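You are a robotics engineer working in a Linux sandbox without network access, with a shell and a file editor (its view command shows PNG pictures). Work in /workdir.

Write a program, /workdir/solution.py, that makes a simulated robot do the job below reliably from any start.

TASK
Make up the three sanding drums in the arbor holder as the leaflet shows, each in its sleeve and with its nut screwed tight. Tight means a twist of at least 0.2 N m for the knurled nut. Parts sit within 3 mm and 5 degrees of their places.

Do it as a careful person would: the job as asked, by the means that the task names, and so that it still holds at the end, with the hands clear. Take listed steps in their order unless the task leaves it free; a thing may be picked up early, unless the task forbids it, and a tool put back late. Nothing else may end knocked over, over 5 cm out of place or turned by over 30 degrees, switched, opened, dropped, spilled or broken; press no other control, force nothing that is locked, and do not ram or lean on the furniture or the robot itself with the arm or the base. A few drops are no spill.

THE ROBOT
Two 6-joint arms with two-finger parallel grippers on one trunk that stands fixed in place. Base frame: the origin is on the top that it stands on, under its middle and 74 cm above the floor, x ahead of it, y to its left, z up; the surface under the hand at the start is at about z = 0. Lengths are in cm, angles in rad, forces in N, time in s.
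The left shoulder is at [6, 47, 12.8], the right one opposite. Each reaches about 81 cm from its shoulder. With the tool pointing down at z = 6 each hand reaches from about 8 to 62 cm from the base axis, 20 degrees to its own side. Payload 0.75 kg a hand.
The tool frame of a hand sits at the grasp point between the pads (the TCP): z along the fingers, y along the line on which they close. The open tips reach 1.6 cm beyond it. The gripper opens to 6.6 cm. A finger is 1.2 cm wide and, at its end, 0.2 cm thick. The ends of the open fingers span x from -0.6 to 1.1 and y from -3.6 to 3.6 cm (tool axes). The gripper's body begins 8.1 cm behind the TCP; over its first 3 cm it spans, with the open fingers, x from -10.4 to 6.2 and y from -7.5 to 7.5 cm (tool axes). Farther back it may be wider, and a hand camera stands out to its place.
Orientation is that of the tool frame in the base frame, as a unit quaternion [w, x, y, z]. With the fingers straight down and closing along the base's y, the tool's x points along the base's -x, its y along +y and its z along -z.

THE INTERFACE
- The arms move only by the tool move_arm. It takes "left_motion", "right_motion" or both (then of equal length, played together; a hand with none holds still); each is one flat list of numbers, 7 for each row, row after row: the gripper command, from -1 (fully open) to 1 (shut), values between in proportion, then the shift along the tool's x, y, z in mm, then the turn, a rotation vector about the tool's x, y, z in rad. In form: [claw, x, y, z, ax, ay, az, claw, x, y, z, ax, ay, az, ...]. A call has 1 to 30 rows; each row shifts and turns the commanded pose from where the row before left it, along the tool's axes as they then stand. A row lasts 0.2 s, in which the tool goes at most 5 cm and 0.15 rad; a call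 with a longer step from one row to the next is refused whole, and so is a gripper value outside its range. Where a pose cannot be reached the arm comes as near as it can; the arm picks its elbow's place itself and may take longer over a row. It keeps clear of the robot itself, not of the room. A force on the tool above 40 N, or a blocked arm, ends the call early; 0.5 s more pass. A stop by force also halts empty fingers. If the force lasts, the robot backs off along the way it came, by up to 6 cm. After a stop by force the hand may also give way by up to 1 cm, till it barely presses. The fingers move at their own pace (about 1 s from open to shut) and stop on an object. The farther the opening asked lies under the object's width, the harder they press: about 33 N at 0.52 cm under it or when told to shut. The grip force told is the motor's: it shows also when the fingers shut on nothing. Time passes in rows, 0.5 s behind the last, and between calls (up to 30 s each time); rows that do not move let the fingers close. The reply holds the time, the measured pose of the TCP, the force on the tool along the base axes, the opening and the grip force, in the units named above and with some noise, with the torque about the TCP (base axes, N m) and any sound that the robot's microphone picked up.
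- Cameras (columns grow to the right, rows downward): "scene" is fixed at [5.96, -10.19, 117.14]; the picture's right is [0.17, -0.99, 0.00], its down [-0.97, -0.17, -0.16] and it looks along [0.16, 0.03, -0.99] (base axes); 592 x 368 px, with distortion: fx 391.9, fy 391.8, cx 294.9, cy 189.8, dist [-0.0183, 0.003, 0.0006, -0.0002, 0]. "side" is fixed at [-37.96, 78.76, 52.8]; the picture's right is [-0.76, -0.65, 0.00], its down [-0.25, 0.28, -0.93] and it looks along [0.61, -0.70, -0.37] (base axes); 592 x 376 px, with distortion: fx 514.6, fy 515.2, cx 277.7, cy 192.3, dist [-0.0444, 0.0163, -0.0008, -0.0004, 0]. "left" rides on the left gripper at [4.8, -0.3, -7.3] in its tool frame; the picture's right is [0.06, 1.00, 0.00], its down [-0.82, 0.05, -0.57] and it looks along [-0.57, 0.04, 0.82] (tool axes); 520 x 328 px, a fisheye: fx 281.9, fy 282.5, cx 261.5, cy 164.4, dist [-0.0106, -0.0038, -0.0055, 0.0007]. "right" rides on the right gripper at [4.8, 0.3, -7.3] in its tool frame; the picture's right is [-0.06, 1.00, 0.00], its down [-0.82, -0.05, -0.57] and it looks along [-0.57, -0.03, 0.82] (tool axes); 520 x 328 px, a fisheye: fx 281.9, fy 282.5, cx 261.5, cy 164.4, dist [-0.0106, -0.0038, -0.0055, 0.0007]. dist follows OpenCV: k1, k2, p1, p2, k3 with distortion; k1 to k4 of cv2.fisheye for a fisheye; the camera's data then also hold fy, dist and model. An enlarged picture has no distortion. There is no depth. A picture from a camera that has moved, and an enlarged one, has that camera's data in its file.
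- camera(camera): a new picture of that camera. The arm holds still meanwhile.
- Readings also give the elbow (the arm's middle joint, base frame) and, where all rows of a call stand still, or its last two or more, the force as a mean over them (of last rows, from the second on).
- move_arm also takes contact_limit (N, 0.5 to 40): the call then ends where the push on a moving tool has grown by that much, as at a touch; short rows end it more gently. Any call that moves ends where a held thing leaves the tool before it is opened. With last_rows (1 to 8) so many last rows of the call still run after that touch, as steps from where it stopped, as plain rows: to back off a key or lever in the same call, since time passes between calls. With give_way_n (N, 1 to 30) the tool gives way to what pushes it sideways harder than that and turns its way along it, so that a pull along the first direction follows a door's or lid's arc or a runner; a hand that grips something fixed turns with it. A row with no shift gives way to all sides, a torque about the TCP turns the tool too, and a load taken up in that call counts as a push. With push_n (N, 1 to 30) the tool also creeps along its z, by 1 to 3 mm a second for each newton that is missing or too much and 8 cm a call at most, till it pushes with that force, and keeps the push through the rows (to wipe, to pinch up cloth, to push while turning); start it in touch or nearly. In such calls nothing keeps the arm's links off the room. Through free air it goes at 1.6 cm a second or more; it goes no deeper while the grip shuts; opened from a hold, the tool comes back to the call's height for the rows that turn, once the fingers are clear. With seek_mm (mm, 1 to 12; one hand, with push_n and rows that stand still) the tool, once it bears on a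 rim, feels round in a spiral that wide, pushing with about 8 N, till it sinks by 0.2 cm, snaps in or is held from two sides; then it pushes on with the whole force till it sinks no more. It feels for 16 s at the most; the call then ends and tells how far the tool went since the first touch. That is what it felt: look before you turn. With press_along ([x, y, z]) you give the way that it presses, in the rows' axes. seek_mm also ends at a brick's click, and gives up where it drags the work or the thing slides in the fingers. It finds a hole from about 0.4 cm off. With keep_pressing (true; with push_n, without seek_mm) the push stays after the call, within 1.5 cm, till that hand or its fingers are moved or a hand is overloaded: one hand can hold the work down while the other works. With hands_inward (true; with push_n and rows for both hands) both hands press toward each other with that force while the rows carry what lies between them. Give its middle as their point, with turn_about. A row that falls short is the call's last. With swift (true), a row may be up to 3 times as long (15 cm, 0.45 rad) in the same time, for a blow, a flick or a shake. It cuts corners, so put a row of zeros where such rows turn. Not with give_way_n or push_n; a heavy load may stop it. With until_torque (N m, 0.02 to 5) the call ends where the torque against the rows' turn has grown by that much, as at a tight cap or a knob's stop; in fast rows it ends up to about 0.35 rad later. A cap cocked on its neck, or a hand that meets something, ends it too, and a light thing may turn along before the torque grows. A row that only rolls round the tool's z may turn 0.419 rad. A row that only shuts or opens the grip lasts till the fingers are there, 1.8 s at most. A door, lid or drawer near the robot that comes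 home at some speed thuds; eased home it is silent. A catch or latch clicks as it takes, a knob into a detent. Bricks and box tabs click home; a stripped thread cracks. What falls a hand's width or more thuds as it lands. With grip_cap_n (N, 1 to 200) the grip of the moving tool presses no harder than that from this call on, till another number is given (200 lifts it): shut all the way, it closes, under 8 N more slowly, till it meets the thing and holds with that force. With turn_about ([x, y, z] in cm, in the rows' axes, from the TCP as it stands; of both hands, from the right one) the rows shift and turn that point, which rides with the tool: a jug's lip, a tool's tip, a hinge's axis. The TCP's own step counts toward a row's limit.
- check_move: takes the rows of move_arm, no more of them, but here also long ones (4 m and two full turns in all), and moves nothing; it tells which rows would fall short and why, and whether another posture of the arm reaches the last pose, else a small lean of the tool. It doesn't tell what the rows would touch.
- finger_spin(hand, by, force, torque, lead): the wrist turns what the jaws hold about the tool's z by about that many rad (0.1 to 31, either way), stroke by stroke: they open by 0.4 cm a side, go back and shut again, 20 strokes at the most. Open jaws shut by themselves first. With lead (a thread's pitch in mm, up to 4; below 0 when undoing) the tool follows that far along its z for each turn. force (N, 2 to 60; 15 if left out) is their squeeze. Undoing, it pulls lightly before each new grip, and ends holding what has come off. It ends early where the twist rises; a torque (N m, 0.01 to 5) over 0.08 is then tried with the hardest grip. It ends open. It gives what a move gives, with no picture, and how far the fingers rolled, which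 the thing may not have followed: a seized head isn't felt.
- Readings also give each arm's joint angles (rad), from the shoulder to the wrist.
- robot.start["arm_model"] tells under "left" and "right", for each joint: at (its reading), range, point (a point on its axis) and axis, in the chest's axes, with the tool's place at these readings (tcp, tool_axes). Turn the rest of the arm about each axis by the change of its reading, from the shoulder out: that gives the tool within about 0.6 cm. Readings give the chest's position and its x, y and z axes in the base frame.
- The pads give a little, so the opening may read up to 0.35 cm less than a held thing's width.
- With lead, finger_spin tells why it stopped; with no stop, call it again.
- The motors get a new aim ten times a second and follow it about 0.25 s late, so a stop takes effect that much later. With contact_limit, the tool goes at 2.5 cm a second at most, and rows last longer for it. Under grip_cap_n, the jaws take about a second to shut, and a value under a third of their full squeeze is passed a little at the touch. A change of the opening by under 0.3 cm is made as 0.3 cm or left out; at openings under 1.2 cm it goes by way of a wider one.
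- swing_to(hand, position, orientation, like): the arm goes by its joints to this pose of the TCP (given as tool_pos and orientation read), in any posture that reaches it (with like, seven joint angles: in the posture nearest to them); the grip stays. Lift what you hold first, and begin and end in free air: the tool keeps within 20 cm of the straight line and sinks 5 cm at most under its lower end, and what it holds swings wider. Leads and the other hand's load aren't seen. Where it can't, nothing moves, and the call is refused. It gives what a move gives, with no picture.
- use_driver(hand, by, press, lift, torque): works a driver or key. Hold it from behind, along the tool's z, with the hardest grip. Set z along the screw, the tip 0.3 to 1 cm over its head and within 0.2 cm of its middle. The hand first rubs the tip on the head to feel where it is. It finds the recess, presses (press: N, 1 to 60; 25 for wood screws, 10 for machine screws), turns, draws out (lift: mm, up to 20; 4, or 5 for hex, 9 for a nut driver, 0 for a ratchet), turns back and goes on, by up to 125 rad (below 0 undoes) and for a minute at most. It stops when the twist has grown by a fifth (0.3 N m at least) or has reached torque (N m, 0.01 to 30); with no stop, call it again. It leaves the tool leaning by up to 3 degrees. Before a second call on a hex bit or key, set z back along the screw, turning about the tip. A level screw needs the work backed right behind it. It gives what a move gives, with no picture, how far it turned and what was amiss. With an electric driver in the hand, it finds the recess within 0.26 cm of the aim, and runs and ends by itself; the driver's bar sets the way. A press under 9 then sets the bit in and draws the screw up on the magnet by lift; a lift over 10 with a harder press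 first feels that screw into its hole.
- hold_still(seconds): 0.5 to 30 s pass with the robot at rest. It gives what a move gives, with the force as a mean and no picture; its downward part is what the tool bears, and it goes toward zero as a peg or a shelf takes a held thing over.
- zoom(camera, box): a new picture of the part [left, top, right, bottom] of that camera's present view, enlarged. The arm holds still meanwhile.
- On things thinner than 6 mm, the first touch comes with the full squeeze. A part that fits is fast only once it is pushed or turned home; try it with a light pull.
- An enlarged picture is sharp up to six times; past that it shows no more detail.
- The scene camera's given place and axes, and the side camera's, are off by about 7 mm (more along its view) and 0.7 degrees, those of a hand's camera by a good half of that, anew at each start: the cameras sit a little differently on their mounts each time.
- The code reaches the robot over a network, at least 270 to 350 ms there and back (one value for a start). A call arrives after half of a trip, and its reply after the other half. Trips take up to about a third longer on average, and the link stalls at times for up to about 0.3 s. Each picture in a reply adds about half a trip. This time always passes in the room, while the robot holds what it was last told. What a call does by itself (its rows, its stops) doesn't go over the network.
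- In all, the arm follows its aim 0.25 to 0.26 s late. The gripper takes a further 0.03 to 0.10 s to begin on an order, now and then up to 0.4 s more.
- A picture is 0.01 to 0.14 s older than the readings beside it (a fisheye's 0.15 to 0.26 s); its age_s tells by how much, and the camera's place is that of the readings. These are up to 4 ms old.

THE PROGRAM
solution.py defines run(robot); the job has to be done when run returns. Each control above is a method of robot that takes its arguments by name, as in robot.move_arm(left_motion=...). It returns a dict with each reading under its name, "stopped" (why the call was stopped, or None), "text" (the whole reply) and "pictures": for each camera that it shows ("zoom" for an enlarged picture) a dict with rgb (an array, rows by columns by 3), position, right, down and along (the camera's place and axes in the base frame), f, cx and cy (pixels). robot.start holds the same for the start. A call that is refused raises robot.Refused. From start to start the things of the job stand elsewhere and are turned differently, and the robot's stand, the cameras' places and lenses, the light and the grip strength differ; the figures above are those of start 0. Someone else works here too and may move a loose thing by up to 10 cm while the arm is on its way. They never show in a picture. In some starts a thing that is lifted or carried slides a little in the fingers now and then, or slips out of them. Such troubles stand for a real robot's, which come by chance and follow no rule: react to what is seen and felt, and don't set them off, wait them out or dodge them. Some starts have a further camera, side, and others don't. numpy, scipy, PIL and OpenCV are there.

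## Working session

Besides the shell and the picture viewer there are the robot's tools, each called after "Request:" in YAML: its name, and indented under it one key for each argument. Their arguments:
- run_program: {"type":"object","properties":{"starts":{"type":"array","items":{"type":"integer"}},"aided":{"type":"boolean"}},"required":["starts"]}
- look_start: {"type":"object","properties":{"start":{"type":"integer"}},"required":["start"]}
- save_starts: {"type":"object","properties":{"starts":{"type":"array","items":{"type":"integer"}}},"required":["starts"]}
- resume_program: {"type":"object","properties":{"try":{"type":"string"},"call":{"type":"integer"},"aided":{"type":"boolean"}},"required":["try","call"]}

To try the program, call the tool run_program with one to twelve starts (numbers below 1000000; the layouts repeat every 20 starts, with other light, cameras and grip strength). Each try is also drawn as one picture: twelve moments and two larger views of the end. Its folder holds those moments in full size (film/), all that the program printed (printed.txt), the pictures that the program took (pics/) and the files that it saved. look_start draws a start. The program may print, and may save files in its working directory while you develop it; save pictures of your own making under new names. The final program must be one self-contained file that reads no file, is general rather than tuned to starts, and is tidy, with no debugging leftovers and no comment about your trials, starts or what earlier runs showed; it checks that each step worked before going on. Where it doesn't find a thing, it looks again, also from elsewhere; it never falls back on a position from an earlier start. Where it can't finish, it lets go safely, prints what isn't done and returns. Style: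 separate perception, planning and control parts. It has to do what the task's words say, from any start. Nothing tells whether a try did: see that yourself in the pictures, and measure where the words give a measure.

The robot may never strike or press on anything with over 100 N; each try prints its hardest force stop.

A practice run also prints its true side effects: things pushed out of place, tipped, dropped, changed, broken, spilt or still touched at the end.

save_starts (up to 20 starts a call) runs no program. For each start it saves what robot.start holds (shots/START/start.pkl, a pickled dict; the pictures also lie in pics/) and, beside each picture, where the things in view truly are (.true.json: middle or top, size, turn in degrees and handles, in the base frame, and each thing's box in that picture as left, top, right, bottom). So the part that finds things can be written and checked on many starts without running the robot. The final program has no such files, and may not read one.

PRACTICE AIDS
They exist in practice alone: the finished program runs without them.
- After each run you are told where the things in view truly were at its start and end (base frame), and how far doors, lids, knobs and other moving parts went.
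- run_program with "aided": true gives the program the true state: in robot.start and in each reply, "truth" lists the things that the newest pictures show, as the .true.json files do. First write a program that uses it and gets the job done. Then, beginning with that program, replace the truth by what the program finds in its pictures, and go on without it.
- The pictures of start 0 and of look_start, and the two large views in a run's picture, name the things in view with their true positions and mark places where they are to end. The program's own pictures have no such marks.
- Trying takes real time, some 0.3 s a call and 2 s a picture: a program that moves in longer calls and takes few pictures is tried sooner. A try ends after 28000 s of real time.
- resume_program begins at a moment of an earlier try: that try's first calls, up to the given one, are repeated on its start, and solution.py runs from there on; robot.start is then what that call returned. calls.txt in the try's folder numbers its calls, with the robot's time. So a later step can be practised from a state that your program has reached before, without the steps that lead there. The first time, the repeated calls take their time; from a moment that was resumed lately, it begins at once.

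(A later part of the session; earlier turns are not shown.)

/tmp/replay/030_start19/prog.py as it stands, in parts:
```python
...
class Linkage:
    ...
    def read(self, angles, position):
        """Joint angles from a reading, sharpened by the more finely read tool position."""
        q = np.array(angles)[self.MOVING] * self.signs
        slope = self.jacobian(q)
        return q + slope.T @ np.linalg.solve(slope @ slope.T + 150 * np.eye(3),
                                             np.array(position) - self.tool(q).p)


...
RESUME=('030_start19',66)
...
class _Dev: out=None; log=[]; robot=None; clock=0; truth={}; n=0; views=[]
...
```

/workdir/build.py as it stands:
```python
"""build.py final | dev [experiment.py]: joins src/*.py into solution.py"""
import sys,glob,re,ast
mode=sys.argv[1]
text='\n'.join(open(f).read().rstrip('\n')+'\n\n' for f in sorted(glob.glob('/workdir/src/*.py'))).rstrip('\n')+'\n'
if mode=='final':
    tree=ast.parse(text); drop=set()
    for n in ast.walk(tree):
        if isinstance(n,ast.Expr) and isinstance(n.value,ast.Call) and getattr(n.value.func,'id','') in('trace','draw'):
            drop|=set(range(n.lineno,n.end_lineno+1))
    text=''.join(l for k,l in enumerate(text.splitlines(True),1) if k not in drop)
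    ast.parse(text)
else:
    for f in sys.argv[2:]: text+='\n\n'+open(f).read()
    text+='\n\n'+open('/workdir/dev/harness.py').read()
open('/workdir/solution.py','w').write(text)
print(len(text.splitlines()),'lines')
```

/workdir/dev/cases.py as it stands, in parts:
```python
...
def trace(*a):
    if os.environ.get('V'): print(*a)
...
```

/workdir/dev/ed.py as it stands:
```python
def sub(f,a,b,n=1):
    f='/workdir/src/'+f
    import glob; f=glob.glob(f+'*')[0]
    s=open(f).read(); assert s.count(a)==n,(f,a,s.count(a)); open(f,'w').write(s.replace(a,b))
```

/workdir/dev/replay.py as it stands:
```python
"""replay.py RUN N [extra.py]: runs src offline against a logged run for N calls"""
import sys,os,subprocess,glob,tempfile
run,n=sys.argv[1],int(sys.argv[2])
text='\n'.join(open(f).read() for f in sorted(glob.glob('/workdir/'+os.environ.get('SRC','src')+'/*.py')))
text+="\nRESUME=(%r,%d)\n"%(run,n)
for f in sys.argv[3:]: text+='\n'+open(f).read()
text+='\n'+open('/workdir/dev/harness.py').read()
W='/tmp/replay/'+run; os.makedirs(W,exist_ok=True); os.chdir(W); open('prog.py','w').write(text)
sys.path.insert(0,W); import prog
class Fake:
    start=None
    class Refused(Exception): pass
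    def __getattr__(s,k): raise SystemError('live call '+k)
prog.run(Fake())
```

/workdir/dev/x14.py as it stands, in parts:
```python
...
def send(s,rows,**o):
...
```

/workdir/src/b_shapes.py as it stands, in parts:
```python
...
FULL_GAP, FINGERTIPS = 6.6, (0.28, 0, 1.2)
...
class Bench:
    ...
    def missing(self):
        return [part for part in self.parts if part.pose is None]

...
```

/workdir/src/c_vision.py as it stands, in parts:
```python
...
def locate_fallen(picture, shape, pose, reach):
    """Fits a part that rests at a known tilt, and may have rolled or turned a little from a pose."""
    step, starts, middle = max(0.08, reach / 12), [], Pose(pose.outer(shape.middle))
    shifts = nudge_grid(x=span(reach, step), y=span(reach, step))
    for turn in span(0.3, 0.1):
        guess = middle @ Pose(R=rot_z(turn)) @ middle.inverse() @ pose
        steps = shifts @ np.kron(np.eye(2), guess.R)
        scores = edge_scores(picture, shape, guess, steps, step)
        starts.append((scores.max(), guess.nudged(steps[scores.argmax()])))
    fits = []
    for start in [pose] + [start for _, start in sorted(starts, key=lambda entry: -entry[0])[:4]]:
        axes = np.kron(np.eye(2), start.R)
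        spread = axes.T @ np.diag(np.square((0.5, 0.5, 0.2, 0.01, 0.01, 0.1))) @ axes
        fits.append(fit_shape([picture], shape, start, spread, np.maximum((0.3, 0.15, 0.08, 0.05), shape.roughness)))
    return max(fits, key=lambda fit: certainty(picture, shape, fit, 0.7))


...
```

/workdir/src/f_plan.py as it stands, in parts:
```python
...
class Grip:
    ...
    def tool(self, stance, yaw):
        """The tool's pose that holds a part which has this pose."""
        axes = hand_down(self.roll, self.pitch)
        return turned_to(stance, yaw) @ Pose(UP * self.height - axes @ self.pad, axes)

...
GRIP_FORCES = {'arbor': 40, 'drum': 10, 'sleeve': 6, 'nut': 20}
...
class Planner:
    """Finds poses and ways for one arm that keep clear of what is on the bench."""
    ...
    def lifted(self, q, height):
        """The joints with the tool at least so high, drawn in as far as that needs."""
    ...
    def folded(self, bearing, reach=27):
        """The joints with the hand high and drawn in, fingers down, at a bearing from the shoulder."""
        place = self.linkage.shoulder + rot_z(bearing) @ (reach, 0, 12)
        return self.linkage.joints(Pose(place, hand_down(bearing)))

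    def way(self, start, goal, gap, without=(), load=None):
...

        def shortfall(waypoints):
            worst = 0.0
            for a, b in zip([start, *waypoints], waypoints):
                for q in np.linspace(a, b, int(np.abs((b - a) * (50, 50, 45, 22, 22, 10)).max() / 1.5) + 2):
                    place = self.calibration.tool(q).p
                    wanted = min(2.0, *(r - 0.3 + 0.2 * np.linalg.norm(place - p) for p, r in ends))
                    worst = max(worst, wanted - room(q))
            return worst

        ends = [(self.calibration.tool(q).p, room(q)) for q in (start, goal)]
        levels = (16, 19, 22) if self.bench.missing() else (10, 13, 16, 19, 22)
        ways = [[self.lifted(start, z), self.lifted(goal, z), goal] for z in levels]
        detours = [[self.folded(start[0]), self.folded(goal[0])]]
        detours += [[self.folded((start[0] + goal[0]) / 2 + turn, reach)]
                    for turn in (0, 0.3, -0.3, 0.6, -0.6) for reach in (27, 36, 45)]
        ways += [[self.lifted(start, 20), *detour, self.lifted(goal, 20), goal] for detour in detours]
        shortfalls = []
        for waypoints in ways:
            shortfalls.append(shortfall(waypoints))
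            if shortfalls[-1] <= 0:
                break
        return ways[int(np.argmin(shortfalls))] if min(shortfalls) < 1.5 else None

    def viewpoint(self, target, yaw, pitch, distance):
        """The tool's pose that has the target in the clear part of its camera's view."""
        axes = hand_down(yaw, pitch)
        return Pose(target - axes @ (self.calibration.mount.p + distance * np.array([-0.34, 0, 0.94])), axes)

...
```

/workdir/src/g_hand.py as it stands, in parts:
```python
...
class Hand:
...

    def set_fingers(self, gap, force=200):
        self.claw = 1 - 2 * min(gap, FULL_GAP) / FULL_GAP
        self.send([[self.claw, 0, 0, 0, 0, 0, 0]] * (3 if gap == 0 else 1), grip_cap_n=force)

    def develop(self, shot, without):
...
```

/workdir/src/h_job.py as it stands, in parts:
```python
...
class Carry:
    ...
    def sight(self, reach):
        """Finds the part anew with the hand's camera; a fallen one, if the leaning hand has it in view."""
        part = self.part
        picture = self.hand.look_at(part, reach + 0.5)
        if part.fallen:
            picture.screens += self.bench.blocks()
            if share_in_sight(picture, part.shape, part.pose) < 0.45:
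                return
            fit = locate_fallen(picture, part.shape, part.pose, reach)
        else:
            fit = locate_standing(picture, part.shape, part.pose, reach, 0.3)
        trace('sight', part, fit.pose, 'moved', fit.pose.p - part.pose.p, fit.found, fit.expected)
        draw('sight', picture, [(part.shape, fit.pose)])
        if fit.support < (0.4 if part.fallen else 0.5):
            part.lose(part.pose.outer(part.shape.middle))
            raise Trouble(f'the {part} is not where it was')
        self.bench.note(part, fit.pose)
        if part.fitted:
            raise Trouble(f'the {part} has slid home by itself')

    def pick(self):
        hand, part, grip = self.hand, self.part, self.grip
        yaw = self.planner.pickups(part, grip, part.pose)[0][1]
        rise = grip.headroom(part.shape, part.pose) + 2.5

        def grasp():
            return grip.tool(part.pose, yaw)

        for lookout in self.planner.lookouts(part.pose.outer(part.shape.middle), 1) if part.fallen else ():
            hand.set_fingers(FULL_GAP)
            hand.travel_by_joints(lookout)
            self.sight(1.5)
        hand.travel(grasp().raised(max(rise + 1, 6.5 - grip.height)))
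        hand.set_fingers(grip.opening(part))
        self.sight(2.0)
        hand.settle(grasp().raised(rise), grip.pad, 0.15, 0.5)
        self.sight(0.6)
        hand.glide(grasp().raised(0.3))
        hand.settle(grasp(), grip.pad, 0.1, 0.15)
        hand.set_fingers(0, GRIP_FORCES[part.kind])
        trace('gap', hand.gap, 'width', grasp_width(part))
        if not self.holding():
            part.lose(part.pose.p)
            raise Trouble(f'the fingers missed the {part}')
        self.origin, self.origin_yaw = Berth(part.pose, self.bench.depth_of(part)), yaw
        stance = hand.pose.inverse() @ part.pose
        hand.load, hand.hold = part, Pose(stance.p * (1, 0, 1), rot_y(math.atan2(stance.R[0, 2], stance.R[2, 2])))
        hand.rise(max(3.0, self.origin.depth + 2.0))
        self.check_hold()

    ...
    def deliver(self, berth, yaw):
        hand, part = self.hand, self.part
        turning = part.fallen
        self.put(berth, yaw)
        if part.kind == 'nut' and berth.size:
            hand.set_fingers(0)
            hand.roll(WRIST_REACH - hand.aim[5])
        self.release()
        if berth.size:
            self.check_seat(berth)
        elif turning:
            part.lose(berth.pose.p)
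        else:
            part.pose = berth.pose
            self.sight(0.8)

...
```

```bash
cd /workdir && PYTHONPATH=dev python3 - <<'EOF'
from ed import sub
sub('c_', "(0.5, 0.5, 0.2, 0.01, 0.01, 0.1)", "(0.5, 0.5, 1e-3, 1e-3, 1e-3, 0.1)")
sub('c_', '"""Fits a part that rests at a known tilt, and', '"""Fits a part that rests at a known tilt and height, and')
sub('h_', "(0.4 if part.fallen else 0.5)", "(0.3 if part.fallen else 0.5)")
sub('g_', """    def set_fingers(self, gap, force=200):
        self.claw = 1 - 2 * min(gap, FULL_GAP) / FULL_GAP
        self.send([[self.claw, 0, 0, 0, 0, 0, 0]] * (3 if gap == 0 else 1), grip_cap_n=force)
""", """    def set_fingers(self, gap):
        self.claw = 1 - 2 * min(gap, FULL_GAP) / FULL_GAP
        self.send([[self.claw, 0, 0, 0, 0, 0, 0]])

    def shut(self, force=200):
        self.claw = 1.0
        self.send([[self.claw, 0, 0, 0, 0, 0, 0]] * 3, grip_cap_n=force)
""")
s=open('src/h_job.py').read()
s=s.replace("hand.set_fingers(0, GRIP_FORCES[part.kind])","hand.shut(GRIP_FORCES[part.kind])").replace("hand.set_fingers(0)","hand.shut()")
open('src/h_job.py','w').write(s)
EOF
grep -n "shut(\|set_fingers(" src/*.py | cut -c1-120
cat > dev/p6.py <<'EOF'
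_way=Planner.way
def way(self,start,goal,gap,without=(),load=None):
    r=_way(self,start,goal,gap,without,load)
    if r is None and self.bench.mast.p.any():
        T=self.calibration.tool
        room=lambda q:self.room(T(q),gap,without,load)
        print('NO WAY at call',len(_Dev.log),'start',T(start).p,start,room(start),'goal',T(goal).p,goal,room(goal),'mast',self.bench.mast.p)
        for z in (13,22):
            w=[start,self.lifted(start,z),self.lifted(goal,z),goal]
            for a,b in zip(w,w[1:]): print(z,np.array([room(q) for q in np.linspace(a,b,12)]))
        w=[self.lifted(start,20),self.folded(start[0]),self.folded(goal[0]),self.lifted(goal,20)]
        for a,b in zip(w,w[1:]): print('f',np.array([room(q) for q in np.linspace(a,b,12)]))
        raise SystemError
    return r
Planner.way=way
EOF
export OMP_NUM_THREADS=1 OPENBLAS_NUM_THREADS=1
(timeout 560 python3 dev/replay.py 033_start5 400 dev/x14.py dev/p6.py > /tmp/r5.txt 2>&1 &); timeout 560 python3 dev/replay.py 033_start3 200 dev/x14.py dev/p6.py 2>&1 | cut -c1-250 | head -14; sleep 60; cut -c1-250 /tmp/r5.txt | head -14;  ./o.sh 7 033 | awk -F'[][ ]' '$2>=425 && $2<=450' | grep -v "lower" | cut -c1-150 | head
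```

```text
src/g_hand.py:144:                self.set_fingers(self.gap + 1.8)
src/g_hand.py:184:    def set_fingers(self, gap):
src/g_hand.py:188:    def shut(self, force=200):
src/h_job.py:57:                hand.set_fingers(FULL_GAP)
src/h_job.py:154:            hand.set_fingers(FULL_GAP)
src/h_job.py:158:        hand.set_fingers(grip.opening(part))
src/h_job.py:164:        hand.shut(GRIP_FORCES[part.kind])
src/h_job.py:275:        hand.set_fingers(self.grip.opening(part))
src/h_job.py:296:            hand.shut()
src/h_job.py:372:        hand.set_fingers(self.OPENING)
src/h_job.py:381:        hand.shut()
src/h_job.py:389:        hand.set_fingers(self.OPENING)
src/h_job.py:450:        self.hand.set_fingers(self.OPENING)
NO WAY at call 191 start [12.85 -3.88  5.41] [-1.47  0.79  0.93  0.04  1.57  0.17] 0.5849035866497936 goal [ 9.59 23.55  4.16] [-1.57 -0.08  2.36  0.17  0.97  0.62] 6.003744950193828 mast [-0.35 -0.08 -0.  ]
13 [0.58 0.8  0.83 0.85 0.86 0.87 0.87 0.86 0.85 0.83 0.8  0.77]
13 [ 0.77  0.01 -0.68 -1.64 -1.86 -0.73 -2.12 -2.95 -0.94  1.1   3.69  6.91]
13 [6.91 6.79 6.69 6.62 6.58 6.52 6.25 6.06 5.99 5.88 5.89 6.  ]
22 [ 0.58  0.71  0.64  0.55  0.45  0.34  0.24  0.12  0.   -0.08 -0.21 -0.34]
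22 [-0.34 -0.96 -1.68 -1.24 -0.32 -1.7  -2.7  -1.32  0.37  2.11  4.31  6.91]
22 [6.91 6.43 6.04 5.76 5.58 5.49 5.51 5.61 5.8  5.7  5.62 6.  ]
f [ 0.1  -0.22 -0.53 -0.83 -1.01 -0.42  0.98  2.51  2.56  3.42  4.9   6.81]
f [6.81 6.59 6.39 6.2  6.02 5.85 5.69 5.54 5.4  5.28 5.17 5.08]
f [5.08 5.2  5.42 5.69 5.89 6.   6.02 6.01 6.09 6.27 6.54 6.91]
elf.load, *without], load)
  File "/tmp/replay/033_start3/prog.py", line 2426, in way
    raise SystemError
SystemError
NO WAY at call 390 start [ 6.66 -9.78  6.74] [ 1.57  0.05  2.12 -0.14  0.68  0.35] 1.1181244186152626 goal [22.03  2.44 14.43] [ 1.28  0.42  1.3  -0.1   1.13  0.29] 0.9998071512707829 mast [-1.03 -1.57 -0.  ]
13 [1.12 1.06 1.02 0.99 0.97 0.95 0.95 0.96 0.99 1.02 1.06 1.12]
13 [ 1.12 -0.26 -0.97 -0.88 -0.29  0.34  1.02  1.88  2.1   0.76  0.61  1.  ]
13 [1. 1. 1. 1. 1. 1. 1. 1. 1. 1. 1. 1.]
22 [1.12 0.8  0.55 0.35 0.22 0.15 0.15 0.21 0.33 0.53 0.79 1.12]
22 [ 1.12 -0.25 -0.95 -0.87 -0.29  0.34  1.02  1.87  3.15  4.69  6.37  8.13]
22 [8.13 7.44 6.75 6.06 5.37 4.69 4.01 3.34 2.68 2.05 1.47 1.  ]
f [1.12 1.39 1.33 1.33 1.42 1.58 1.83 2.17 2.6  3.1  3.68 4.33]
f [ 4.33  4.69  5.15  5.71  6.34  7.04  7.79  8.58  9.42 10.28 11.17 12.08]
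f [12.08 10.52  9.15  8.1   7.41  7.06  6.84  6.49  6.35  6.62  6.92  6.15]
elf.load, *without], load)
  File "/tmp/replay/033_start5/prog.py", line 2426, in way
    raise SystemError
SystemError
[425 761s] sight large drum <[44.42 13.09 0.01] tilt 0.1 yaw 0> moved [0.01 0.01 -0.01] 480 543
[430 768s] settle 4 [-0.64 -0.76 -0.46]
[431 771s] gap 4.730 width 5.000
[433 773s] hold large drum [1.41 0.31 0.54 0.05 -0.16 0.] 434 499 0.870 gap 4.730
[435 777s] INJECT drop large drum [44.38 12.91 3.15]
[444 792s] TROUBLE no clear way for the left arm
```

```bash
cd /workdir && PYTHONPATH=dev python3 - <<'EOF'
from ed import sub
s=open('src/f_plan.py').read()
a=s.index('        def shortfall(waypoints):'); b=s.index('    def viewpoint(')
s=s[:a]+'''        def shortfall(waypoints):
            """How much closer to things the way comes than it should; without end if it is unsafe."""
            worst, least = 0.0, math.inf
            for a, b in zip([start, *waypoints], waypoints):
                for q in np.linspace(a, b, int(np.abs((b - a) * (50, 50, 45, 22, 22, 10)).max() / 1.5) + 2):
                    place, spare = self.calibration.tool(q).p, room(q)
                    wanted = min(2.0, *(r - 0.3 + 0.2 * np.linalg.norm(place - p) for p, r in ends))
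                    worst, least = max(worst, wanted - spare), min(least, spare)
            return worst if least > min(0.0, *(r - 0.3 for _, r in ends)) else math.inf

        ends = [(self.calibration.tool(q).p, room(q)) for q in (start, goal)]
        levels = (16, 19, 22) if self.bench.missing() else (10, 13, 16, 19, 22)
        ways = [[self.lifted(start, z), self.lifted(goal, z), goal] for z in levels]
        detours = [[self.folded(start[0]), self.folded(goal[0])]]
        detours += [[self.folded((start[0] + goal[0]) / 2 + turn, reach)]
                    for turn in (0, 0.3, -0.3, 0.6, -0.6) for reach in (27, 36, 45)]
        ways += [[self.lifted(start, z), *detour, self.lifted(goal, z), goal] for z in (20, 14) for detour in detours]
        shortfalls = []
        for waypoints in ways:
            shortfalls.append(shortfall(waypoints))
            if shortfalls[-1] <= 0:
                break
        trace('   way', len(shortfalls), min(shortfalls))
        return ways[int(np.argmin(shortfalls))] if min(shortfalls) < math.inf else None

'''+s[b:]
open('src/f_plan.py','w').write(s)
EOF
cat > dev/p7.py <<'EOF'
_way=Planner.way
def way(self,start,goal,gap,without=(),load=None):
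    if len(_Dev.log)<RESUME[1]-1: return [goal]*1 if False else _old_way(self,start,goal,gap,without,load)
    r=_way(self,start,goal,gap,without,load)
    room=lambda q:self.room(self.calibration.tool(q),gap,without,load)
    print('WAY',r and [np.array([room(q) for q in np.linspace(a,b,8)]) for a,b in zip([start,*r],r)]); raise SystemError
_src=open('/workdir/src_030/f_plan.py').read(); _a=_src.index('    def way(self'); _b=_src.index('    def viewpoint(')
import textwrap; exec(textwrap.dedent(_src[_a:_b]).replace('def way','def _old_way'))
Planner.way=way
EOF
export OMP_NUM_THREADS=1 OPENBLAS_NUM_THREADS=1
(timeout 560 python3 dev/replay.py 033_start5 391 dev/x14.py dev/p7.py > /tmp/r5.txt 2>&1 &); timeout 560 python3 dev/replay.py 033_start3 192 dev/x14.py dev/p7.py 2>&1 | cut -c1-450 | head -3; sleep 45; cut -c1-450 /tmp/r5.txt | head -3; grep "way" /tmp/replay/033_start[35]/out.txt | head -4
```

```text
WAY [array([0.58, 0.84, 0.88, 0.91, 0.91, 0.88, 0.84, 0.77]), array([ 0.77,  1.58,  2.59,  3.62,  5.4 ,  8.  , 11.09, 14.4 ]), array([14.4 , 11.93,  9.8 ,  8.24,  7.48,  7.33,  6.69,  6.91]), array([6.91, 6.69, 6.54, 6.47, 6.26, 5.98, 5.85, 6.  ])]
                                                                                          ^^^^^^^^^^^^^^^^^
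SystemError
WAY [array([1.12, 1.01, 0.94, 0.9 , 0.9 , 0.93, 1.01, 1.12]), array([1.12, 1.34, 1.28, 1.37, 1.7 , 2.3 , 3.17, 4.33]), array([ 4.33,  4.94,  5.79,  6.83,  8.01,  9.3 , 10.66, 12.08]), array([12.08,  9.66,  7.95,  7.13,  6.26,  4.75,  2.64,  1.  ]), array([1., 1., 1., 1., 1., 1., 1., 1.])]
                                                                                          ^^^^^^^^^^^^^^^^^
SystemError
/tmp/replay/033_start3/out.txt:[112 228s] TROUBLE the left arm was stopped on its way
/tmp/replay/033_start3/out.txt:[191 381s]    way 37 1.229
/tmp/replay/033_start3/out.txt:    waypoints = self.planner.way(self.q, goal, self.gap, [self.load, *without], load)
/tmp/replay/033_start3/out.txt:  File "/tmp/replay/033_start3/prog.py", line 2421, in way
```

```bash
cd /workdir && PYTHONPATH=dev python3 - <<'EOF'
from ed import sub
sub('f_', "least > min(0.0, *(r - 0.3 for _, r in ends))", "least > min(-0.3, *(r - 0.4 for _, r in ends))")
EOF
cat dev/rel.py; python3 build.py final && python3 dev/lint.py | grep -v "unused local"; python3 build.py dev; rm -rf src_034; cp -r src src_034
```

```text
"""rel.py runs: per nut, relative angle left to the final one (deg) : twist, for steps near the seat"""
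import sys,pickle,glob,numpy as np
def nuts(d):
    start,log=pickle.load(open(d+'/log.pkl','rb')); out={}
    for l in open(d+'/out.txt'):
        if '= tighten' in l: side=l.split()[-1]; name=l.split()[-3]
        elif ' roll ' in l and 'twist' in l:
            w=l.split(); r=log[int(w[0][1:])-1][3]; p=np.array(r[side+'_tool_pos'])
            y={t['name'].split()[-1]:t['yaw'] for t in r.get('truth',[]) if np.linalg.norm(np.array(t['centre'][:2])-p[:2])<4.5}
            if 'arbor' in y and 'nut' in y: out.setdefault(name,[]).append((float(w[5]),y['arbor'],y['nut'],r[side+'_grip_force'],float(w[3])))
    return out
if __name__=='__main__':
  for pat in sys.argv[1:]:
    for d in sorted(glob.glob('/workdir/runs/'+pat)):
        for name,rows in nuts(d).items():
            R=np.array(rows); rel=(R[:,2]-R[:,1]); left=(rel-rel[-1]+20)%360-20
            k=len(left)-1
            while k>0 and left[k-1]>left[k]-3 and left[k-1]<45 and left[k-1]-left[k]<20: k-=1
            s=[]; low=99
            for i in range(k,len(left)):
                if left[i]<low-1.5 or (left[i]<low and i==len(left)-1): s.append('%d:%d'%(left[i],R[i,0]*100)); low=left[i]
            print(d[-7:],name[:3],'%dN'%R[:,3].max(),'n',len(left)-k,*s)
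2340 lines
stored, never read: set()
unknown attrs: {'copy', 'append', 'zoom', 'argmax', 'Refused', 'max', 'items', 'T', 'move_arm', 'swing_to'}
long lines: []
2439 lines
```

Request:
run_program:
  starts: [19,51,52,53,54,55,56,57,58,60,61,62]
  aided: true

```text
start 19: the program ran to its end; ended at 1731 s after 1093 calls; force stops 0; side effects: none; picture: runs/034_start19/film.png
truly, at the start (base frame, cm): arbor middle [25.5, 22.0, 5.0], turned -90.0 degrees; small rubber drum middle [22.2, 36.3, 2.7], turned 158.0 degrees; small sanding sleeve middle [32.3, -16.9, 2.5], turned -45.0 degrees; arbor middle [25.5, 16.5, 5.0], turned -73.0 degrees; medium rubber drum middle [43.0, 24.7, 2.7], turned -8.0 degrees; medium sanding sleeve middle [15.5, -20.9, 2.5], turned 113.0 degrees; arbor middle [25.5, 11.0, 5.0], turned -56.0 degrees; large rubber drum middle [38.8, 47.5, 2.7], turned 139.0 degrees; large sanding sleeve middle [44.3, -3.0, 2.5], turned 180.0 degrees; knurled nut middle [30.8, -35.1, 0.7], turned -82.0 degrees; knurled nut middle [25.4, -4.4, 0.7], turned -80.0 degrees; knurled nut middle [40.6, -24.1, 0.7], turned -127.0 degrees; leaflet middle [60.7, 4.4, 13.3], turned -96.0 degrees
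truly, at the end (base frame, cm): arbor middle [37.6, -5.5, 5.4], turned -90.0 degrees; small rubber drum middle [37.6, 13.5, 6.1], turned 55.0 degrees; small sanding sleeve middle [37.6, 13.5, 6.2], turned -28.0 degrees; arbor middle [37.6, 13.5, 5.4], turned -152.0 degrees; medium rubber drum middle [37.6, 4.0, 6.1], turned -37.0 degrees; medium sanding sleeve middle [37.7, 4.0, 6.2], turned 100.0 degrees; arbor middle [37.6, 4.0, 5.4], turned -32.0 degrees; large rubber drum middle [37.6, -5.5, 6.1], turned 74.0 degrees; large sanding sleeve middle [37.6, -5.5, 6.2], turned -131.0 degrees; knurled nut middle [37.6, -5.5, 9.5], turned -61.0 degrees; knurled nut middle [37.6, 4.0, 9.5], turned -91.0 degrees; knurled nut middle [37.6, 13.5, 9.5], turned -134.0 degrees; locker door middle [32.0, -86.2, 3.7], turned -93.0 degrees; locker door middle [13.0, -86.2, 3.7], turned -88.0 degrees
The three sanding drums are made up.

start 51: the program ran to its end; ended at 1761 s after 1168 calls; force stops 0; side effects: none; picture: runs/034_start51/film.png
truly, at the start (base frame, cm): arbor middle [25.5, 17.0, 5.0], turned -90.0 degrees; small rubber drum middle [24.1, 28.0, 2.7], turned -58.0 degrees; small sanding sleeve middle [47.9, -9.5, 2.5], turned 2.0 degrees; arbor middle [25.5, 11.5, 5.0], turned -73.0 degrees; medium rubber drum middle [49.4, 6.1, 2.7], turned -117.0 degrees; medium sanding sleeve middle [25.1, -10.1, 2.5], turned 30.0 degrees; arbor middle [25.5, 6.0, 5.0], turned -56.0 degrees; large rubber drum middle [54.3, 25.3, 2.7], turned 91.0 degrees; large sanding sleeve middle [12.7, -15.7, 2.5], turned 64.0 degrees; knurled nut middle [19.6, -3.5, 0.7], turned 114.0 degrees; knurled nut middle [45.5, -0.6, 0.7], turned -147.0 degrees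; knurled nut middle [33.8, -36.3, 0.7], turned -6.0 degrees; leaflet middle [64.2, -3.5, 13.3], turned -89.0 degrees
truly, at the end (base frame, cm): arbor middle [37.6, 8.5, 5.4], turned -97.0 degrees; small rubber drum middle [37.6, 8.5, 6.2], turned 138.0 degrees; small sanding sleeve middle [37.6, 8.4, 6.2], turned -51.0 degrees; arbor middle [37.6, -1.0, 5.4], turned -34.0 degrees; medium rubber drum middle [37.6, -1.0, 6.1], turned 37.0 degrees; medium sanding sleeve middle [37.6, -1.1, 6.2], turned -79.0 degrees; arbor middle [37.6, -10.5, 5.4], turned -94.0 degrees; large rubber drum middle [37.6, -10.5, 6.2], turned 152.0 degrees; large sanding sleeve middle [37.6, -10.5, 6.2], turned 31.0 degrees; knurled nut middle [37.6, -10.5, 9.5], turned 86.0 degrees; knurled nut middle [37.6, 8.5, 9.5], turned -173.0 degrees; knurled nut middle [37.6, -1.0, 9.5], turned 18.0 degrees; locker door middle [32.0, -91.2, 3.7], turned -93.0 degrees; locker door middle [13.0, -91.2, 3.7], turned -88.0 degrees
The three sanding drums are made up.

start 52: the program ran to its end; ended at 2070 s after 1347 calls; force stops 0; side effects: none; picture: runs/034_start52/film.png
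truly, at the start (base frame, cm): arbor middle [15.5, 12.0, 5.0], turned -90.0 degrees; small rubber drum middle [34.9, 32.7, 2.7], turned -3.0 degrees; small sanding sleeve middle [35.3, -18.8, 2.5], turned 99.0 degrees; arbor middle [15.5, 6.5, 5.0], turned -73.0 degrees; medium rubber drum middle [12.0, 18.6, 2.7], turned 7.0 degrees; medium sanding sleeve middle [26.5, -31.2, 2.5], turned -50.0 degrees; arbor middle [15.5, 1.0, 5.0], turned -56.0 degrees; large rubber drum middle [38.2, 9.8, 2.7], turned 28.0 degrees; large sanding sleeve middle [38.5, -33.0, 2.5], turned -4.0 degrees; knurled nut middle [34.4, -12.8, 0.7], turned 146.0 degrees; knurled nut middle [9.0, -10.3, 0.7], turned 20.0 degrees; knurled nut middle [22.2, -37.8, 0.7], turned -88.0 degrees; leaflet middle [54.8, -4.4, 13.3], turned -92.0 degrees
truly, at the end (base frame, cm): arbor middle [27.6, -6.0, 5.4], turned -97.0 degrees; small rubber drum middle [27.6, 3.5, 6.1], turned -40.0 degrees; small sanding sleeve middle [27.6, 3.4, 6.2], turned 3.0 degrees; arbor middle [27.6, 3.5, 5.4], turned -94.0 degrees; medium rubber drum middle [27.6, -6.0, 6.2], turned 6.0 degrees; medium sanding sleeve middle [27.6, -6.0, 6.2], turned -35.0 degrees; arbor middle [27.6, -15.5, 5.4], turned -92.0 degrees; large rubber drum middle [27.6, -15.5, 6.2], turned -4.0 degrees; large sanding sleeve middle [27.7, -15.4, 6.2], turned 22.0 degrees; knurled nut middle [27.6, -15.5, 9.5], turned 25.0 degrees; knurled nut middle [27.6, 3.5, 9.5], turned -11.0 degrees; knurled nut middle [27.6, -6.0, 9.5], turned -63.0 degrees; locker door middle [22.0, -96.2, 3.7], turned -93.0 degrees
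The three sanding drums are made up.

start 53: the program ran to its end; ended at 1722 s after 1049 calls; force stops 0; side effects: none; picture: runs/034_start53/film.png
truly, at the start (base frame, cm): arbor middle [25.5, 12.0, 5.0], turned -90.0 degrees; small rubber drum middle [20.9, 24.0, 2.7], turned -102.0 degrees; small sanding sleeve middle [49.7, -18.2, 2.5], turned 103.0 degrees; arbor middle [25.5, 6.5, 5.0], turned -73.0 degrees; medium rubber drum middle [48.6, 10.9, 2.7], turned -107.0 degrees; medium sanding sleeve middle [51.6, -27.1, 2.5], turned 139.0 degrees; arbor middle [25.5, 1.0, 5.0], turned -56.0 degrees; large rubber drum middle [24.2, -10.6, 2.7], turned -31.0 degrees; large sanding sleeve middle [40.3, -27.2, 2.5], turned -101.0 degrees; knurled nut middle [48.8, -6.8, 0.7], turned -92.0 degrees; knurled nut middle [25.5, -32.5, 0.7], turned 76.0 degrees; knurled nut middle [19.1, -36.8, 0.7], turned -146.0 degrees; leaflet middle [65.1, 0.0, 13.3], turned -87.0 degrees
truly, at the end (base frame, cm): arbor middle [37.6, 3.5, 5.4], turned -156.0 degrees; small rubber drum middle [37.6, 3.5, 6.1], turned -170.0 degrees; small sanding sleeve middle [37.7, 3.5, 6.2], turned 94.0 degrees; arbor middle [37.6, -6.0, 5.4], turned -90.0 degrees; medium rubber drum middle [37.6, -6.1, 6.2], turned -125.0 degrees; medium sanding sleeve middle [37.6, -6.1, 6.2], turned 167.0 degrees; arbor middle [37.6, -15.5, 5.4], turned -93.0 degrees; large rubber drum middle [37.6, -15.5, 6.1], turned -56.0 degrees; large sanding sleeve middle [37.5, -15.5, 6.2], turned -94.0 degrees; knurled nut middle [37.6, 3.5, 9.5], turned -96.0 degrees; knurled nut middle [37.6, -15.5, 9.5], turned 70.0 degrees; knurled nut middle [19.1, -36.8, 0.7], turned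 -146.0 degrees; locker door middle [32.0, -96.2, 3.7], turned -93.0 degrees; locker door middle [13.0, -96.2, 3.7], turned -88.0 degrees
Stopped: the right arm was stopped.
Not done: the medium nut is not fitted

start 54: the program ran to its end; ended at 1851 s after 1183 calls; force stops 0; side effects: none; picture: runs/034_start54/film.png
truly, at the start (base frame, cm): arbor middle [15.5, 17.0, 5.0], turned -90.0 degrees; small rubber drum middle [3.2, 20.3, 2.7], turned 36.0 degrees; small sanding sleeve middle [5.8, -19.3, 2.5], turned 48.0 degrees; arbor middle [15.5, 11.5, 5.0], turned -73.0 degrees; medium rubber drum middle [23.9, 19.3, 2.7], turned -113.0 degrees; medium sanding sleeve middle [38.9, 1.3, 2.5], turned 54.0 degrees; arbor middle [15.5, 6.0, 5.0], turned -56.0 degrees; large rubber drum middle [34.5, 20.3, 2.7], turned -152.0 degrees; large sanding sleeve middle [36.8, -27.8, 2.5], turned 165.0 degrees; knurled nut middle [25.9, 27.3, 0.7], turned 105.0 degrees; knurled nut middle [38.9, -9.8, 0.7], turned -117.0 degrees; knurled nut middle [37.1, 9.6, 0.7], turned -34.0 degrees
truly, at the end (base frame, cm): arbor middle [27.6, -1.0, 5.4], turned -92.0 degrees; small rubber drum middle [27.6, 8.5, 6.1], turned -2.0 degrees; small sanding sleeve middle [27.6, 8.5, 6.2], turned -48.0 degrees; arbor middle [27.6, 8.5, 5.4], turned -97.0 degrees; medium rubber drum middle [27.6, -1.0, 6.1], turned -131.0 degrees; medium sanding sleeve middle [27.6, -1.0, 6.2], turned 34.0 degrees; arbor middle [27.6, -10.5, 5.4], turned -150.0 degrees; large rubber drum middle [27.6, -10.5, 6.1], turned 135.0 degrees; large sanding sleeve middle [27.7, -10.5, 6.2], turned 132.0 degrees; knurled nut middle [27.6, 8.5, 9.5], turned 12.0 degrees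; knurled nut middle [27.6, -1.0, 9.5], turned -111.0 degrees; knurled nut middle [27.6, -10.5, 9.5], turned -170.0 degrees; locker door middle [22.0, -91.2, 3.7], turned -93.0 degrees
The three sanding drums are made up.

start 55: the program ran to its end; ended at 2133 s after 1465 calls; force stops 0; side effects: none; picture: runs/034_start55/film.png
truly, at the start (base frame, cm): arbor middle [15.5, 12.0, 5.0], turned -90.0 degrees; small rubber drum middle [35.7, 5.2, 2.7], turned -135.0 degrees; small sanding sleeve middle [17.7, -29.7, 2.5], turned 32.0 degrees; arbor middle [15.5, 6.5, 5.0], turned -73.0 degrees; medium rubber drum middle [8.8, 13.7, 2.7], turned 68.0 degrees; medium sanding sleeve middle [6.4, -18.9, 2.5], turned 76.0 degrees; arbor middle [15.5, 1.0, 5.0], turned -56.0 degrees; large rubber drum middle [9.6, 29.9, 2.7], turned 96.0 degrees; large sanding sleeve middle [34.9, -33.9, 2.5], turned -112.0 degrees; knurled nut middle [39.3, -20.1, 0.7], turned -76.0 degrees; knurled nut middle [7.1, -5.3, 0.7], turned 34.0 degrees; knurled nut middle [39.5, -7.5, 0.7], turned -51.0 degrees; leaflet middle [53.2, -3.6, 13.3], turned -88.0 degrees
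truly, at the end (base frame, cm): arbor middle [27.6, 3.5, 5.4], turned -94.0 degrees; small rubber drum middle [27.6, 3.5, 6.1], turned -104.0 degrees; small sanding sleeve middle [27.5, 3.5, 6.2], turned 32.0 degrees; arbor middle [27.6, -6.0, 5.4], turned -95.0 degrees; medium rubber drum middle [27.6, -6.0, 6.2], turned 79.0 degrees; medium sanding sleeve middle [27.5, -5.9, 6.2], turned 38.0 degrees; arbor middle [27.6, -15.5, 5.4], turned -94.0 degrees; large rubber drum middle [27.5, -15.5, 6.2], turned -23.0 degrees; large sanding sleeve middle [27.6, -15.4, 6.2], turned -90.0 degrees; knurled nut middle [27.6, 3.5, 9.5], turned -151.0 degrees; knurled nut middle [27.6, -6.0, 9.5], turned -22.0 degrees; knurled nut middle [27.6, -15.5, 9.5], turned -148.0 degrees; locker door middle [22.0, -96.2, 3.7], turned -93.0 degrees
The three sanding drums are made up.

start 56: the program ran to its end; ended at 1949 s after 1326 calls; force stops 0; side effects: none; picture: runs/034_start56/film.png
truly, at the start (base frame, cm): arbor middle [20.5, 17.0, 5.0], turned -90.0 degrees; small rubber drum middle [31.0, 35.6, 2.7], turned 80.0 degrees; small sanding sleeve middle [23.0, -39.1, 2.5], turned -33.0 degrees; arbor middle [20.5, 11.5, 5.0], turned -73.0 degrees; medium rubber drum middle [38.3, 25.0, 2.7], turned 23.0 degrees; medium sanding sleeve middle [21.2, -30.5, 2.5], turned -110.0 degrees; arbor middle [20.5, 6.0, 5.0], turned -56.0 degrees; large rubber drum middle [16.0, 27.4, 2.7], turned 128.0 degrees; large sanding sleeve middle [10.2, -29.8, 2.5], turned 110.0 degrees; knurled nut middle [37.6, -20.1, 0.7], turned -82.0 degrees; knurled nut middle [33.7, -33.6, 0.7], turned -167.0 degrees; knurled nut middle [2.9, -18.9, 0.7], turned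 -101.0 degrees; leaflet middle [59.9, -1.7, 13.3], turned -95.0 degrees
truly, at the end (base frame, cm): arbor middle [32.6, 8.5, 5.4], turned -98.0 degrees; small rubber drum middle [32.5, 8.5, 6.2], turned 18.0 degrees; small sanding sleeve middle [32.5, 8.5, 6.2], turned -158.0 degrees; arbor middle [32.6, -1.0, 5.4], turned -145.0 degrees; medium rubber drum middle [32.6, -1.0, 6.1], turned -120.0 degrees; medium sanding sleeve middle [32.5, -1.0, 6.2], turned 171.0 degrees; arbor middle [32.6, -10.5, 5.4], turned -93.0 degrees; large rubber drum middle [32.6, -10.4, 6.1], turned 26.0 degrees; large sanding sleeve middle [32.6, -10.4, 6.2], turned -8.0 degrees; knurled nut middle [32.6, 8.5, 9.5], turned -45.0 degrees; knurled nut middle [32.6, -1.0, 9.5], turned 102.0 degrees; knurled nut middle [32.6, -10.5, 9.5], turned -156.0 degrees; locker door middle [27.0, -91.2, 3.7], turned -93.0 degrees; locker door middle [8.0, -91.2, 3.7], turned -88.0 degrees
The three sanding drums are made up.

start 57: the program ran to its end; ended at 1542 s after 981 calls; force stops 0; side effects: none; picture: runs/034_start57/film.png
truly, at the start (base frame, cm): arbor middle [25.5, 12.0, 5.0], turned -90.0 degrees; small rubber drum middle [42.2, 20.2, 2.7], turned 102.0 degrees; small sanding sleeve middle [25.4, -26.6, 2.5], turned 1.0 degrees; arbor middle [25.5, 6.5, 5.0], turned -73.0 degrees; medium rubber drum middle [19.6, 22.7, 2.7], turned 103.0 degrees; medium sanding sleeve middle [32.1, -47.0, 2.5], turned 43.0 degrees; arbor middle [25.5, 1.0, 5.0], turned -56.0 degrees; large rubber drum middle [27.5, -15.0, 2.7], turned -94.0 degrees; large sanding sleeve middle [48.4, -8.9, 2.5], turned 109.0 degrees; knurled nut middle [15.6, -3.5, 0.7],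 turned 84.0 degrees; knurled nut middle [21.1, -5.6, 0.7], turned -91.0 degrees; knurled nut middle [36.0, -36.4, 0.7], turned -23.0 degrees; leaflet middle [64.6, -2.3, 13.3], turned -91.0 degrees
truly, at the end (base frame, cm): arbor middle [37.6, 3.5, 5.4], turned -150.0 degrees; small rubber drum middle [37.6, 3.5, 6.1], turned 23.0 degrees; small sanding sleeve middle [37.5, 3.5, 6.2], turned -38.0 degrees; arbor middle [37.6, -6.0, 5.4], turned -87.0 degrees; medium rubber drum middle [37.6, -6.0, 6.1], turned 106.0 degrees; medium sanding sleeve middle [37.6, -6.1, 6.2], turned 106.0 degrees; arbor middle [37.6, -15.5, 5.4], turned -96.0 degrees; large rubber drum middle [37.6, -15.4, 6.1], turned -112.0 degrees; large sanding sleeve middle [37.6, -15.5, 6.2], turned 104.0 degrees; knurled nut middle [37.6, 3.5, 9.5], turned 40.0 degrees; knurled nut middle [37.6, -6.0, 9.5], turned -116.0 degrees; knurled nut middle [37.6, -15.5, 9.5], turned -16.0 degrees; locker door middle [32.0, -96.2, 3.7], turned -93.0 degrees; locker door middle [13.0, -96.2, 3.7], turned -88.0 degrees
The three sanding drums are made up.

start 58: the program ran to its end; ended at 2125 s after 1407 calls; force stops 0; side effects: none; picture: runs/034_start58/film.png
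truly, at the start (base frame, cm): arbor middle [25.5, 22.0, 5.0], turned -90.0 degrees; small rubber drum middle [23.5, 41.4, 2.7], turned -178.0 degrees; small sanding sleeve middle [49.5, -28.6, 2.5], turned 66.0 degrees; arbor middle [25.5, 16.5, 5.0], turned -73.0 degrees; medium rubber drum middle [48.6, 10.4, 2.7], turned 79.0 degrees; medium sanding sleeve middle [41.5, -22.0, 2.5], turned -101.0 degrees; arbor middle [25.5, 11.0, 5.0], turned -56.0 degrees; large rubber drum middle [17.7, 35.0, 2.7], turned -2.0 degrees; large sanding sleeve middle [21.6, -13.6, 2.5], turned 31.0 degrees; knurled nut middle [26.7, -36.3, 0.7], turned -58.0 degrees; knurled nut middle [51.3, -3.5, 0.7], turned 118.0 degrees; knurled nut middle [19.5, -20.9, 0.7], turned -160.0 degrees; leaflet middle [65.1, 4.7, 13.3], turned -91.0 degrees
truly, at the end (base frame, cm): arbor middle [37.6, -5.5, 5.4], turned -95.0 degrees; small rubber drum middle [37.6, 13.5, 6.1], turned -7.0 degrees; small sanding sleeve middle [37.7, 13.5, 6.2], turned 77.0 degrees; arbor middle [37.6, 13.5, 5.4], turned -154.0 degrees; medium rubber drum middle [37.6, 4.0, 6.1], turned 55.0 degrees; medium sanding sleeve middle [37.6, 3.9, 6.2], turned -93.0 degrees; arbor middle [37.6, 4.0, 5.4], turned -37.0 degrees; large rubber drum middle [37.5, -5.5, 6.1], turned -170.0 degrees; large sanding sleeve middle [37.5, -5.5, 6.2], turned 8.0 degrees; knurled nut middle [37.6, 4.0, 9.5], turned -2.0 degrees; knurled nut middle [37.6, 13.5, 9.5], turned 108.0 degrees; knurled nut middle [37.6, -5.5, 9.5], turned 178.0 degrees; locker door middle [32.0, -86.2, 3.7], turned -93.0 degrees; locker door middle [13.0, -86.2, 3.7], turned -88.0 degrees
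The three sanding drums are made up.

start 60: the program ran to its end; ended at 1530 s after 1016 calls; force stops 0; side effects: none; picture: runs/034_start60/film.png
truly, at the start (base frame, cm): arbor middle [10.5, 12.0, 5.0], turned -90.0 degrees; small rubber drum middle [25.3, 27.2, 2.7], turned 121.0 degrees; small sanding sleeve middle [31.2, -18.9, 2.5], turned 125.0 degrees; arbor middle [10.5, 6.5, 5.0], turned -73.0 degrees; medium rubber drum middle [31.8, 15.5, 2.7], turned -100.0 degrees; medium sanding sleeve middle [25.6, -42.7, 2.5], turned -9.0 degrees; arbor middle [10.5, 1.0, 5.0], turned -56.0 degrees; large rubber drum middle [32.5, 2.4, 2.7], turned 78.0 degrees; large sanding sleeve middle [0.7, -31.4, 2.5], turned 122.0 degrees; knurled nut middle [3.7, 14.9, 0.7], turned -139.0 degrees; knurled nut middle [36.1, -12.2, 0.7], turned 58.0 degrees; knurled nut middle [19.0, -26.4, 0.7], turned 21.0 degrees
truly, at the end (base frame, cm): arbor middle [22.6, -15.5, 5.4], turned -148.0 degrees; small rubber drum middle [22.6, 3.5, 6.2], turned 93.0 degrees; small sanding sleeve middle [22.6, 3.5, 6.2], turned 84.0 degrees; arbor middle [22.6, 3.5, 5.4], turned -31.0 degrees; medium rubber drum middle [22.6, -6.0, 6.1], turned -129.0 degrees; medium sanding sleeve middle [22.6, -6.1, 6.2], turned 47.0 degrees; arbor middle [22.6, -6.0, 5.4], turned 27.0 degrees; large rubber drum middle [22.5, -15.5, 6.1], turned 1.0 degrees; large sanding sleeve middle [22.6, -15.5, 6.2], turned -138.0 degrees; knurled nut middle [22.6, 3.5, 9.5], turned -145.0 degrees; knurled nut middle [22.6, -6.0, 9.5], turned -27.0 degrees; knurled nut middle [22.6, -15.5, 9.5], turned -13.0 degrees; locker door middle [17.0, -96.2, 3.7], turned -93.0 degrees
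The three sanding drums are made up.

start 61: the program ran to its end; ended at 2834 s after 1552 calls; force stops 0; side effects: none; picture: runs/034_start61/film.png
truly, at the start (base frame, cm): arbor middle [25.5, 17.0, 5.0], turned -90.0 degrees; small rubber drum middle [55.0, 28.5, 2.7], turned -80.0 degrees; small sanding sleeve middle [11.8, -21.3, 2.5], turned 37.0 degrees; arbor middle [25.5, 11.5, 5.0], turned -73.0 degrees; medium rubber drum middle [40.4, 26.4, 2.7], turned 144.0 degrees; medium sanding sleeve middle [51.0, -4.7, 2.5], turned -12.0 degrees; arbor middle [25.5, 6.0, 5.0], turned -56.0 degrees; large rubber drum middle [11.5, 10.8, 2.7], turned 90.0 degrees; large sanding sleeve middle [24.3, -7.1, 2.5], turned -40.0 degrees; knurled nut middle [34.1, 25.0, 0.7], turned 107.0 degrees; knurled nut middle [32.0, -18.9, 0.7], turned -166.0 degrees; knurled nut middle [25.9, -24.4, 0.7], turned 162.0 degrees; leaflet middle [65.9, -0.8, 13.3], turned -91.0 degrees
truly, at the end (base frame, cm): arbor middle [37.6, 8.5, 5.4], turned -93.0 degrees; small rubber drum middle [37.7, 8.5, 6.1], turned -132.0 degrees; small sanding sleeve middle [37.7, 8.5, 6.2], turned -3.0 degrees; arbor middle [37.6, -1.0, 5.4], turned -30.0 degrees; medium rubber drum middle [37.7, -1.1, 6.2], turned 115.0 degrees; medium sanding sleeve middle [37.7, -1.1, 6.2], turned 0.0 degrees; arbor middle [37.6, -10.5, 5.4], turned -90.0 degrees; large rubber drum middle [37.6, -10.5, 6.2], turned 55.0 degrees; large sanding sleeve middle [37.6, -10.6, 6.2], turned -55.0 degrees; knurled nut middle [37.6, 8.5, 9.5], turned 85.0 degrees; knurled nut middle [29.3, -18.6, 0.7], turned -27.0 degrees; knurled nut middle [16.2, -3.1, 1.3], turned 46.0 degrees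; locker door middle [32.0, -91.2, 3.7], turned -93.0 degrees; locker door middle [13.0, -91.2, 3.7], turned -88.0 degrees
Stopped: the nut is nowhere to be seen.
Not done: the medium nut is not fitted, the large nut is not fitted

start 62: the program ran to its end; ended at 2164 s after 1377 calls; force stops 0; side effects: none; picture: runs/034_start62/film.png
truly, at the start (base frame, cm): arbor middle [15.5, 12.0, 5.0], turned -90.0 degrees; small rubber drum middle [33.3, 13.5, 2.7], turned -2.0 degrees; small sanding sleeve middle [24.6, -29.0, 2.5], turned -120.0 degrees; arbor middle [15.5, 6.5, 5.0], turned -73.0 degrees; medium rubber drum middle [9.7, -7.7, 2.7], turned 91.0 degrees; medium sanding sleeve middle [2.4, -24.4, 2.5], turned -137.0 degrees; arbor middle [15.5, 1.0, 5.0], turned -56.0 degrees; large rubber drum middle [29.0, 20.5, 2.7], turned -39.0 degrees; large sanding sleeve middle [37.7, -17.5, 2.5], turned -156.0 degrees; knurled nut middle [40.8, -3.8, 0.7], turned -115.0 degrees; knurled nut middle [33.0, -24.8, 0.7], turned -144.0 degrees; knurled nut middle [19.4, -7.6, 0.7], turned 42.0 degrees; leaflet middle [54.5, -10.5, 13.3], turned -90.0 degrees
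truly, at the end (base frame, cm): arbor middle [27.6, 3.5, 5.4], turned -96.0 degrees; small rubber drum middle [27.6, 3.5, 6.1], turned -19.0 degrees; small sanding sleeve middle [27.6, 3.5, 6.2], turned -117.0 degrees; arbor middle [27.6, -6.0, 5.4], turned -157.0 degrees; medium rubber drum middle [27.6, -6.0, 6.1], turned 62.0 degrees; medium sanding sleeve middle [27.6, -6.0, 6.2], turned -162.0 degrees; arbor middle [27.6, -15.5, 5.4], turned -94.0 degrees; large rubber drum middle [27.6, -15.5, 6.1], turned -9.0 degrees; large sanding sleeve middle [27.7, -15.4, 6.2], turned 170.0 degrees; knurled nut middle [27.6, -6.0, 9.5], turned 154.0 degrees; knurled nut middle [27.6, 3.5, 9.5], turned -71.0 degrees; knurled nut middle [27.6, -15.5, 9.5], turned -66.0 degrees; locker door middle [22.0, -96.2, 3.7], turned -93.0 degrees
The three sanding drums are made up.
```

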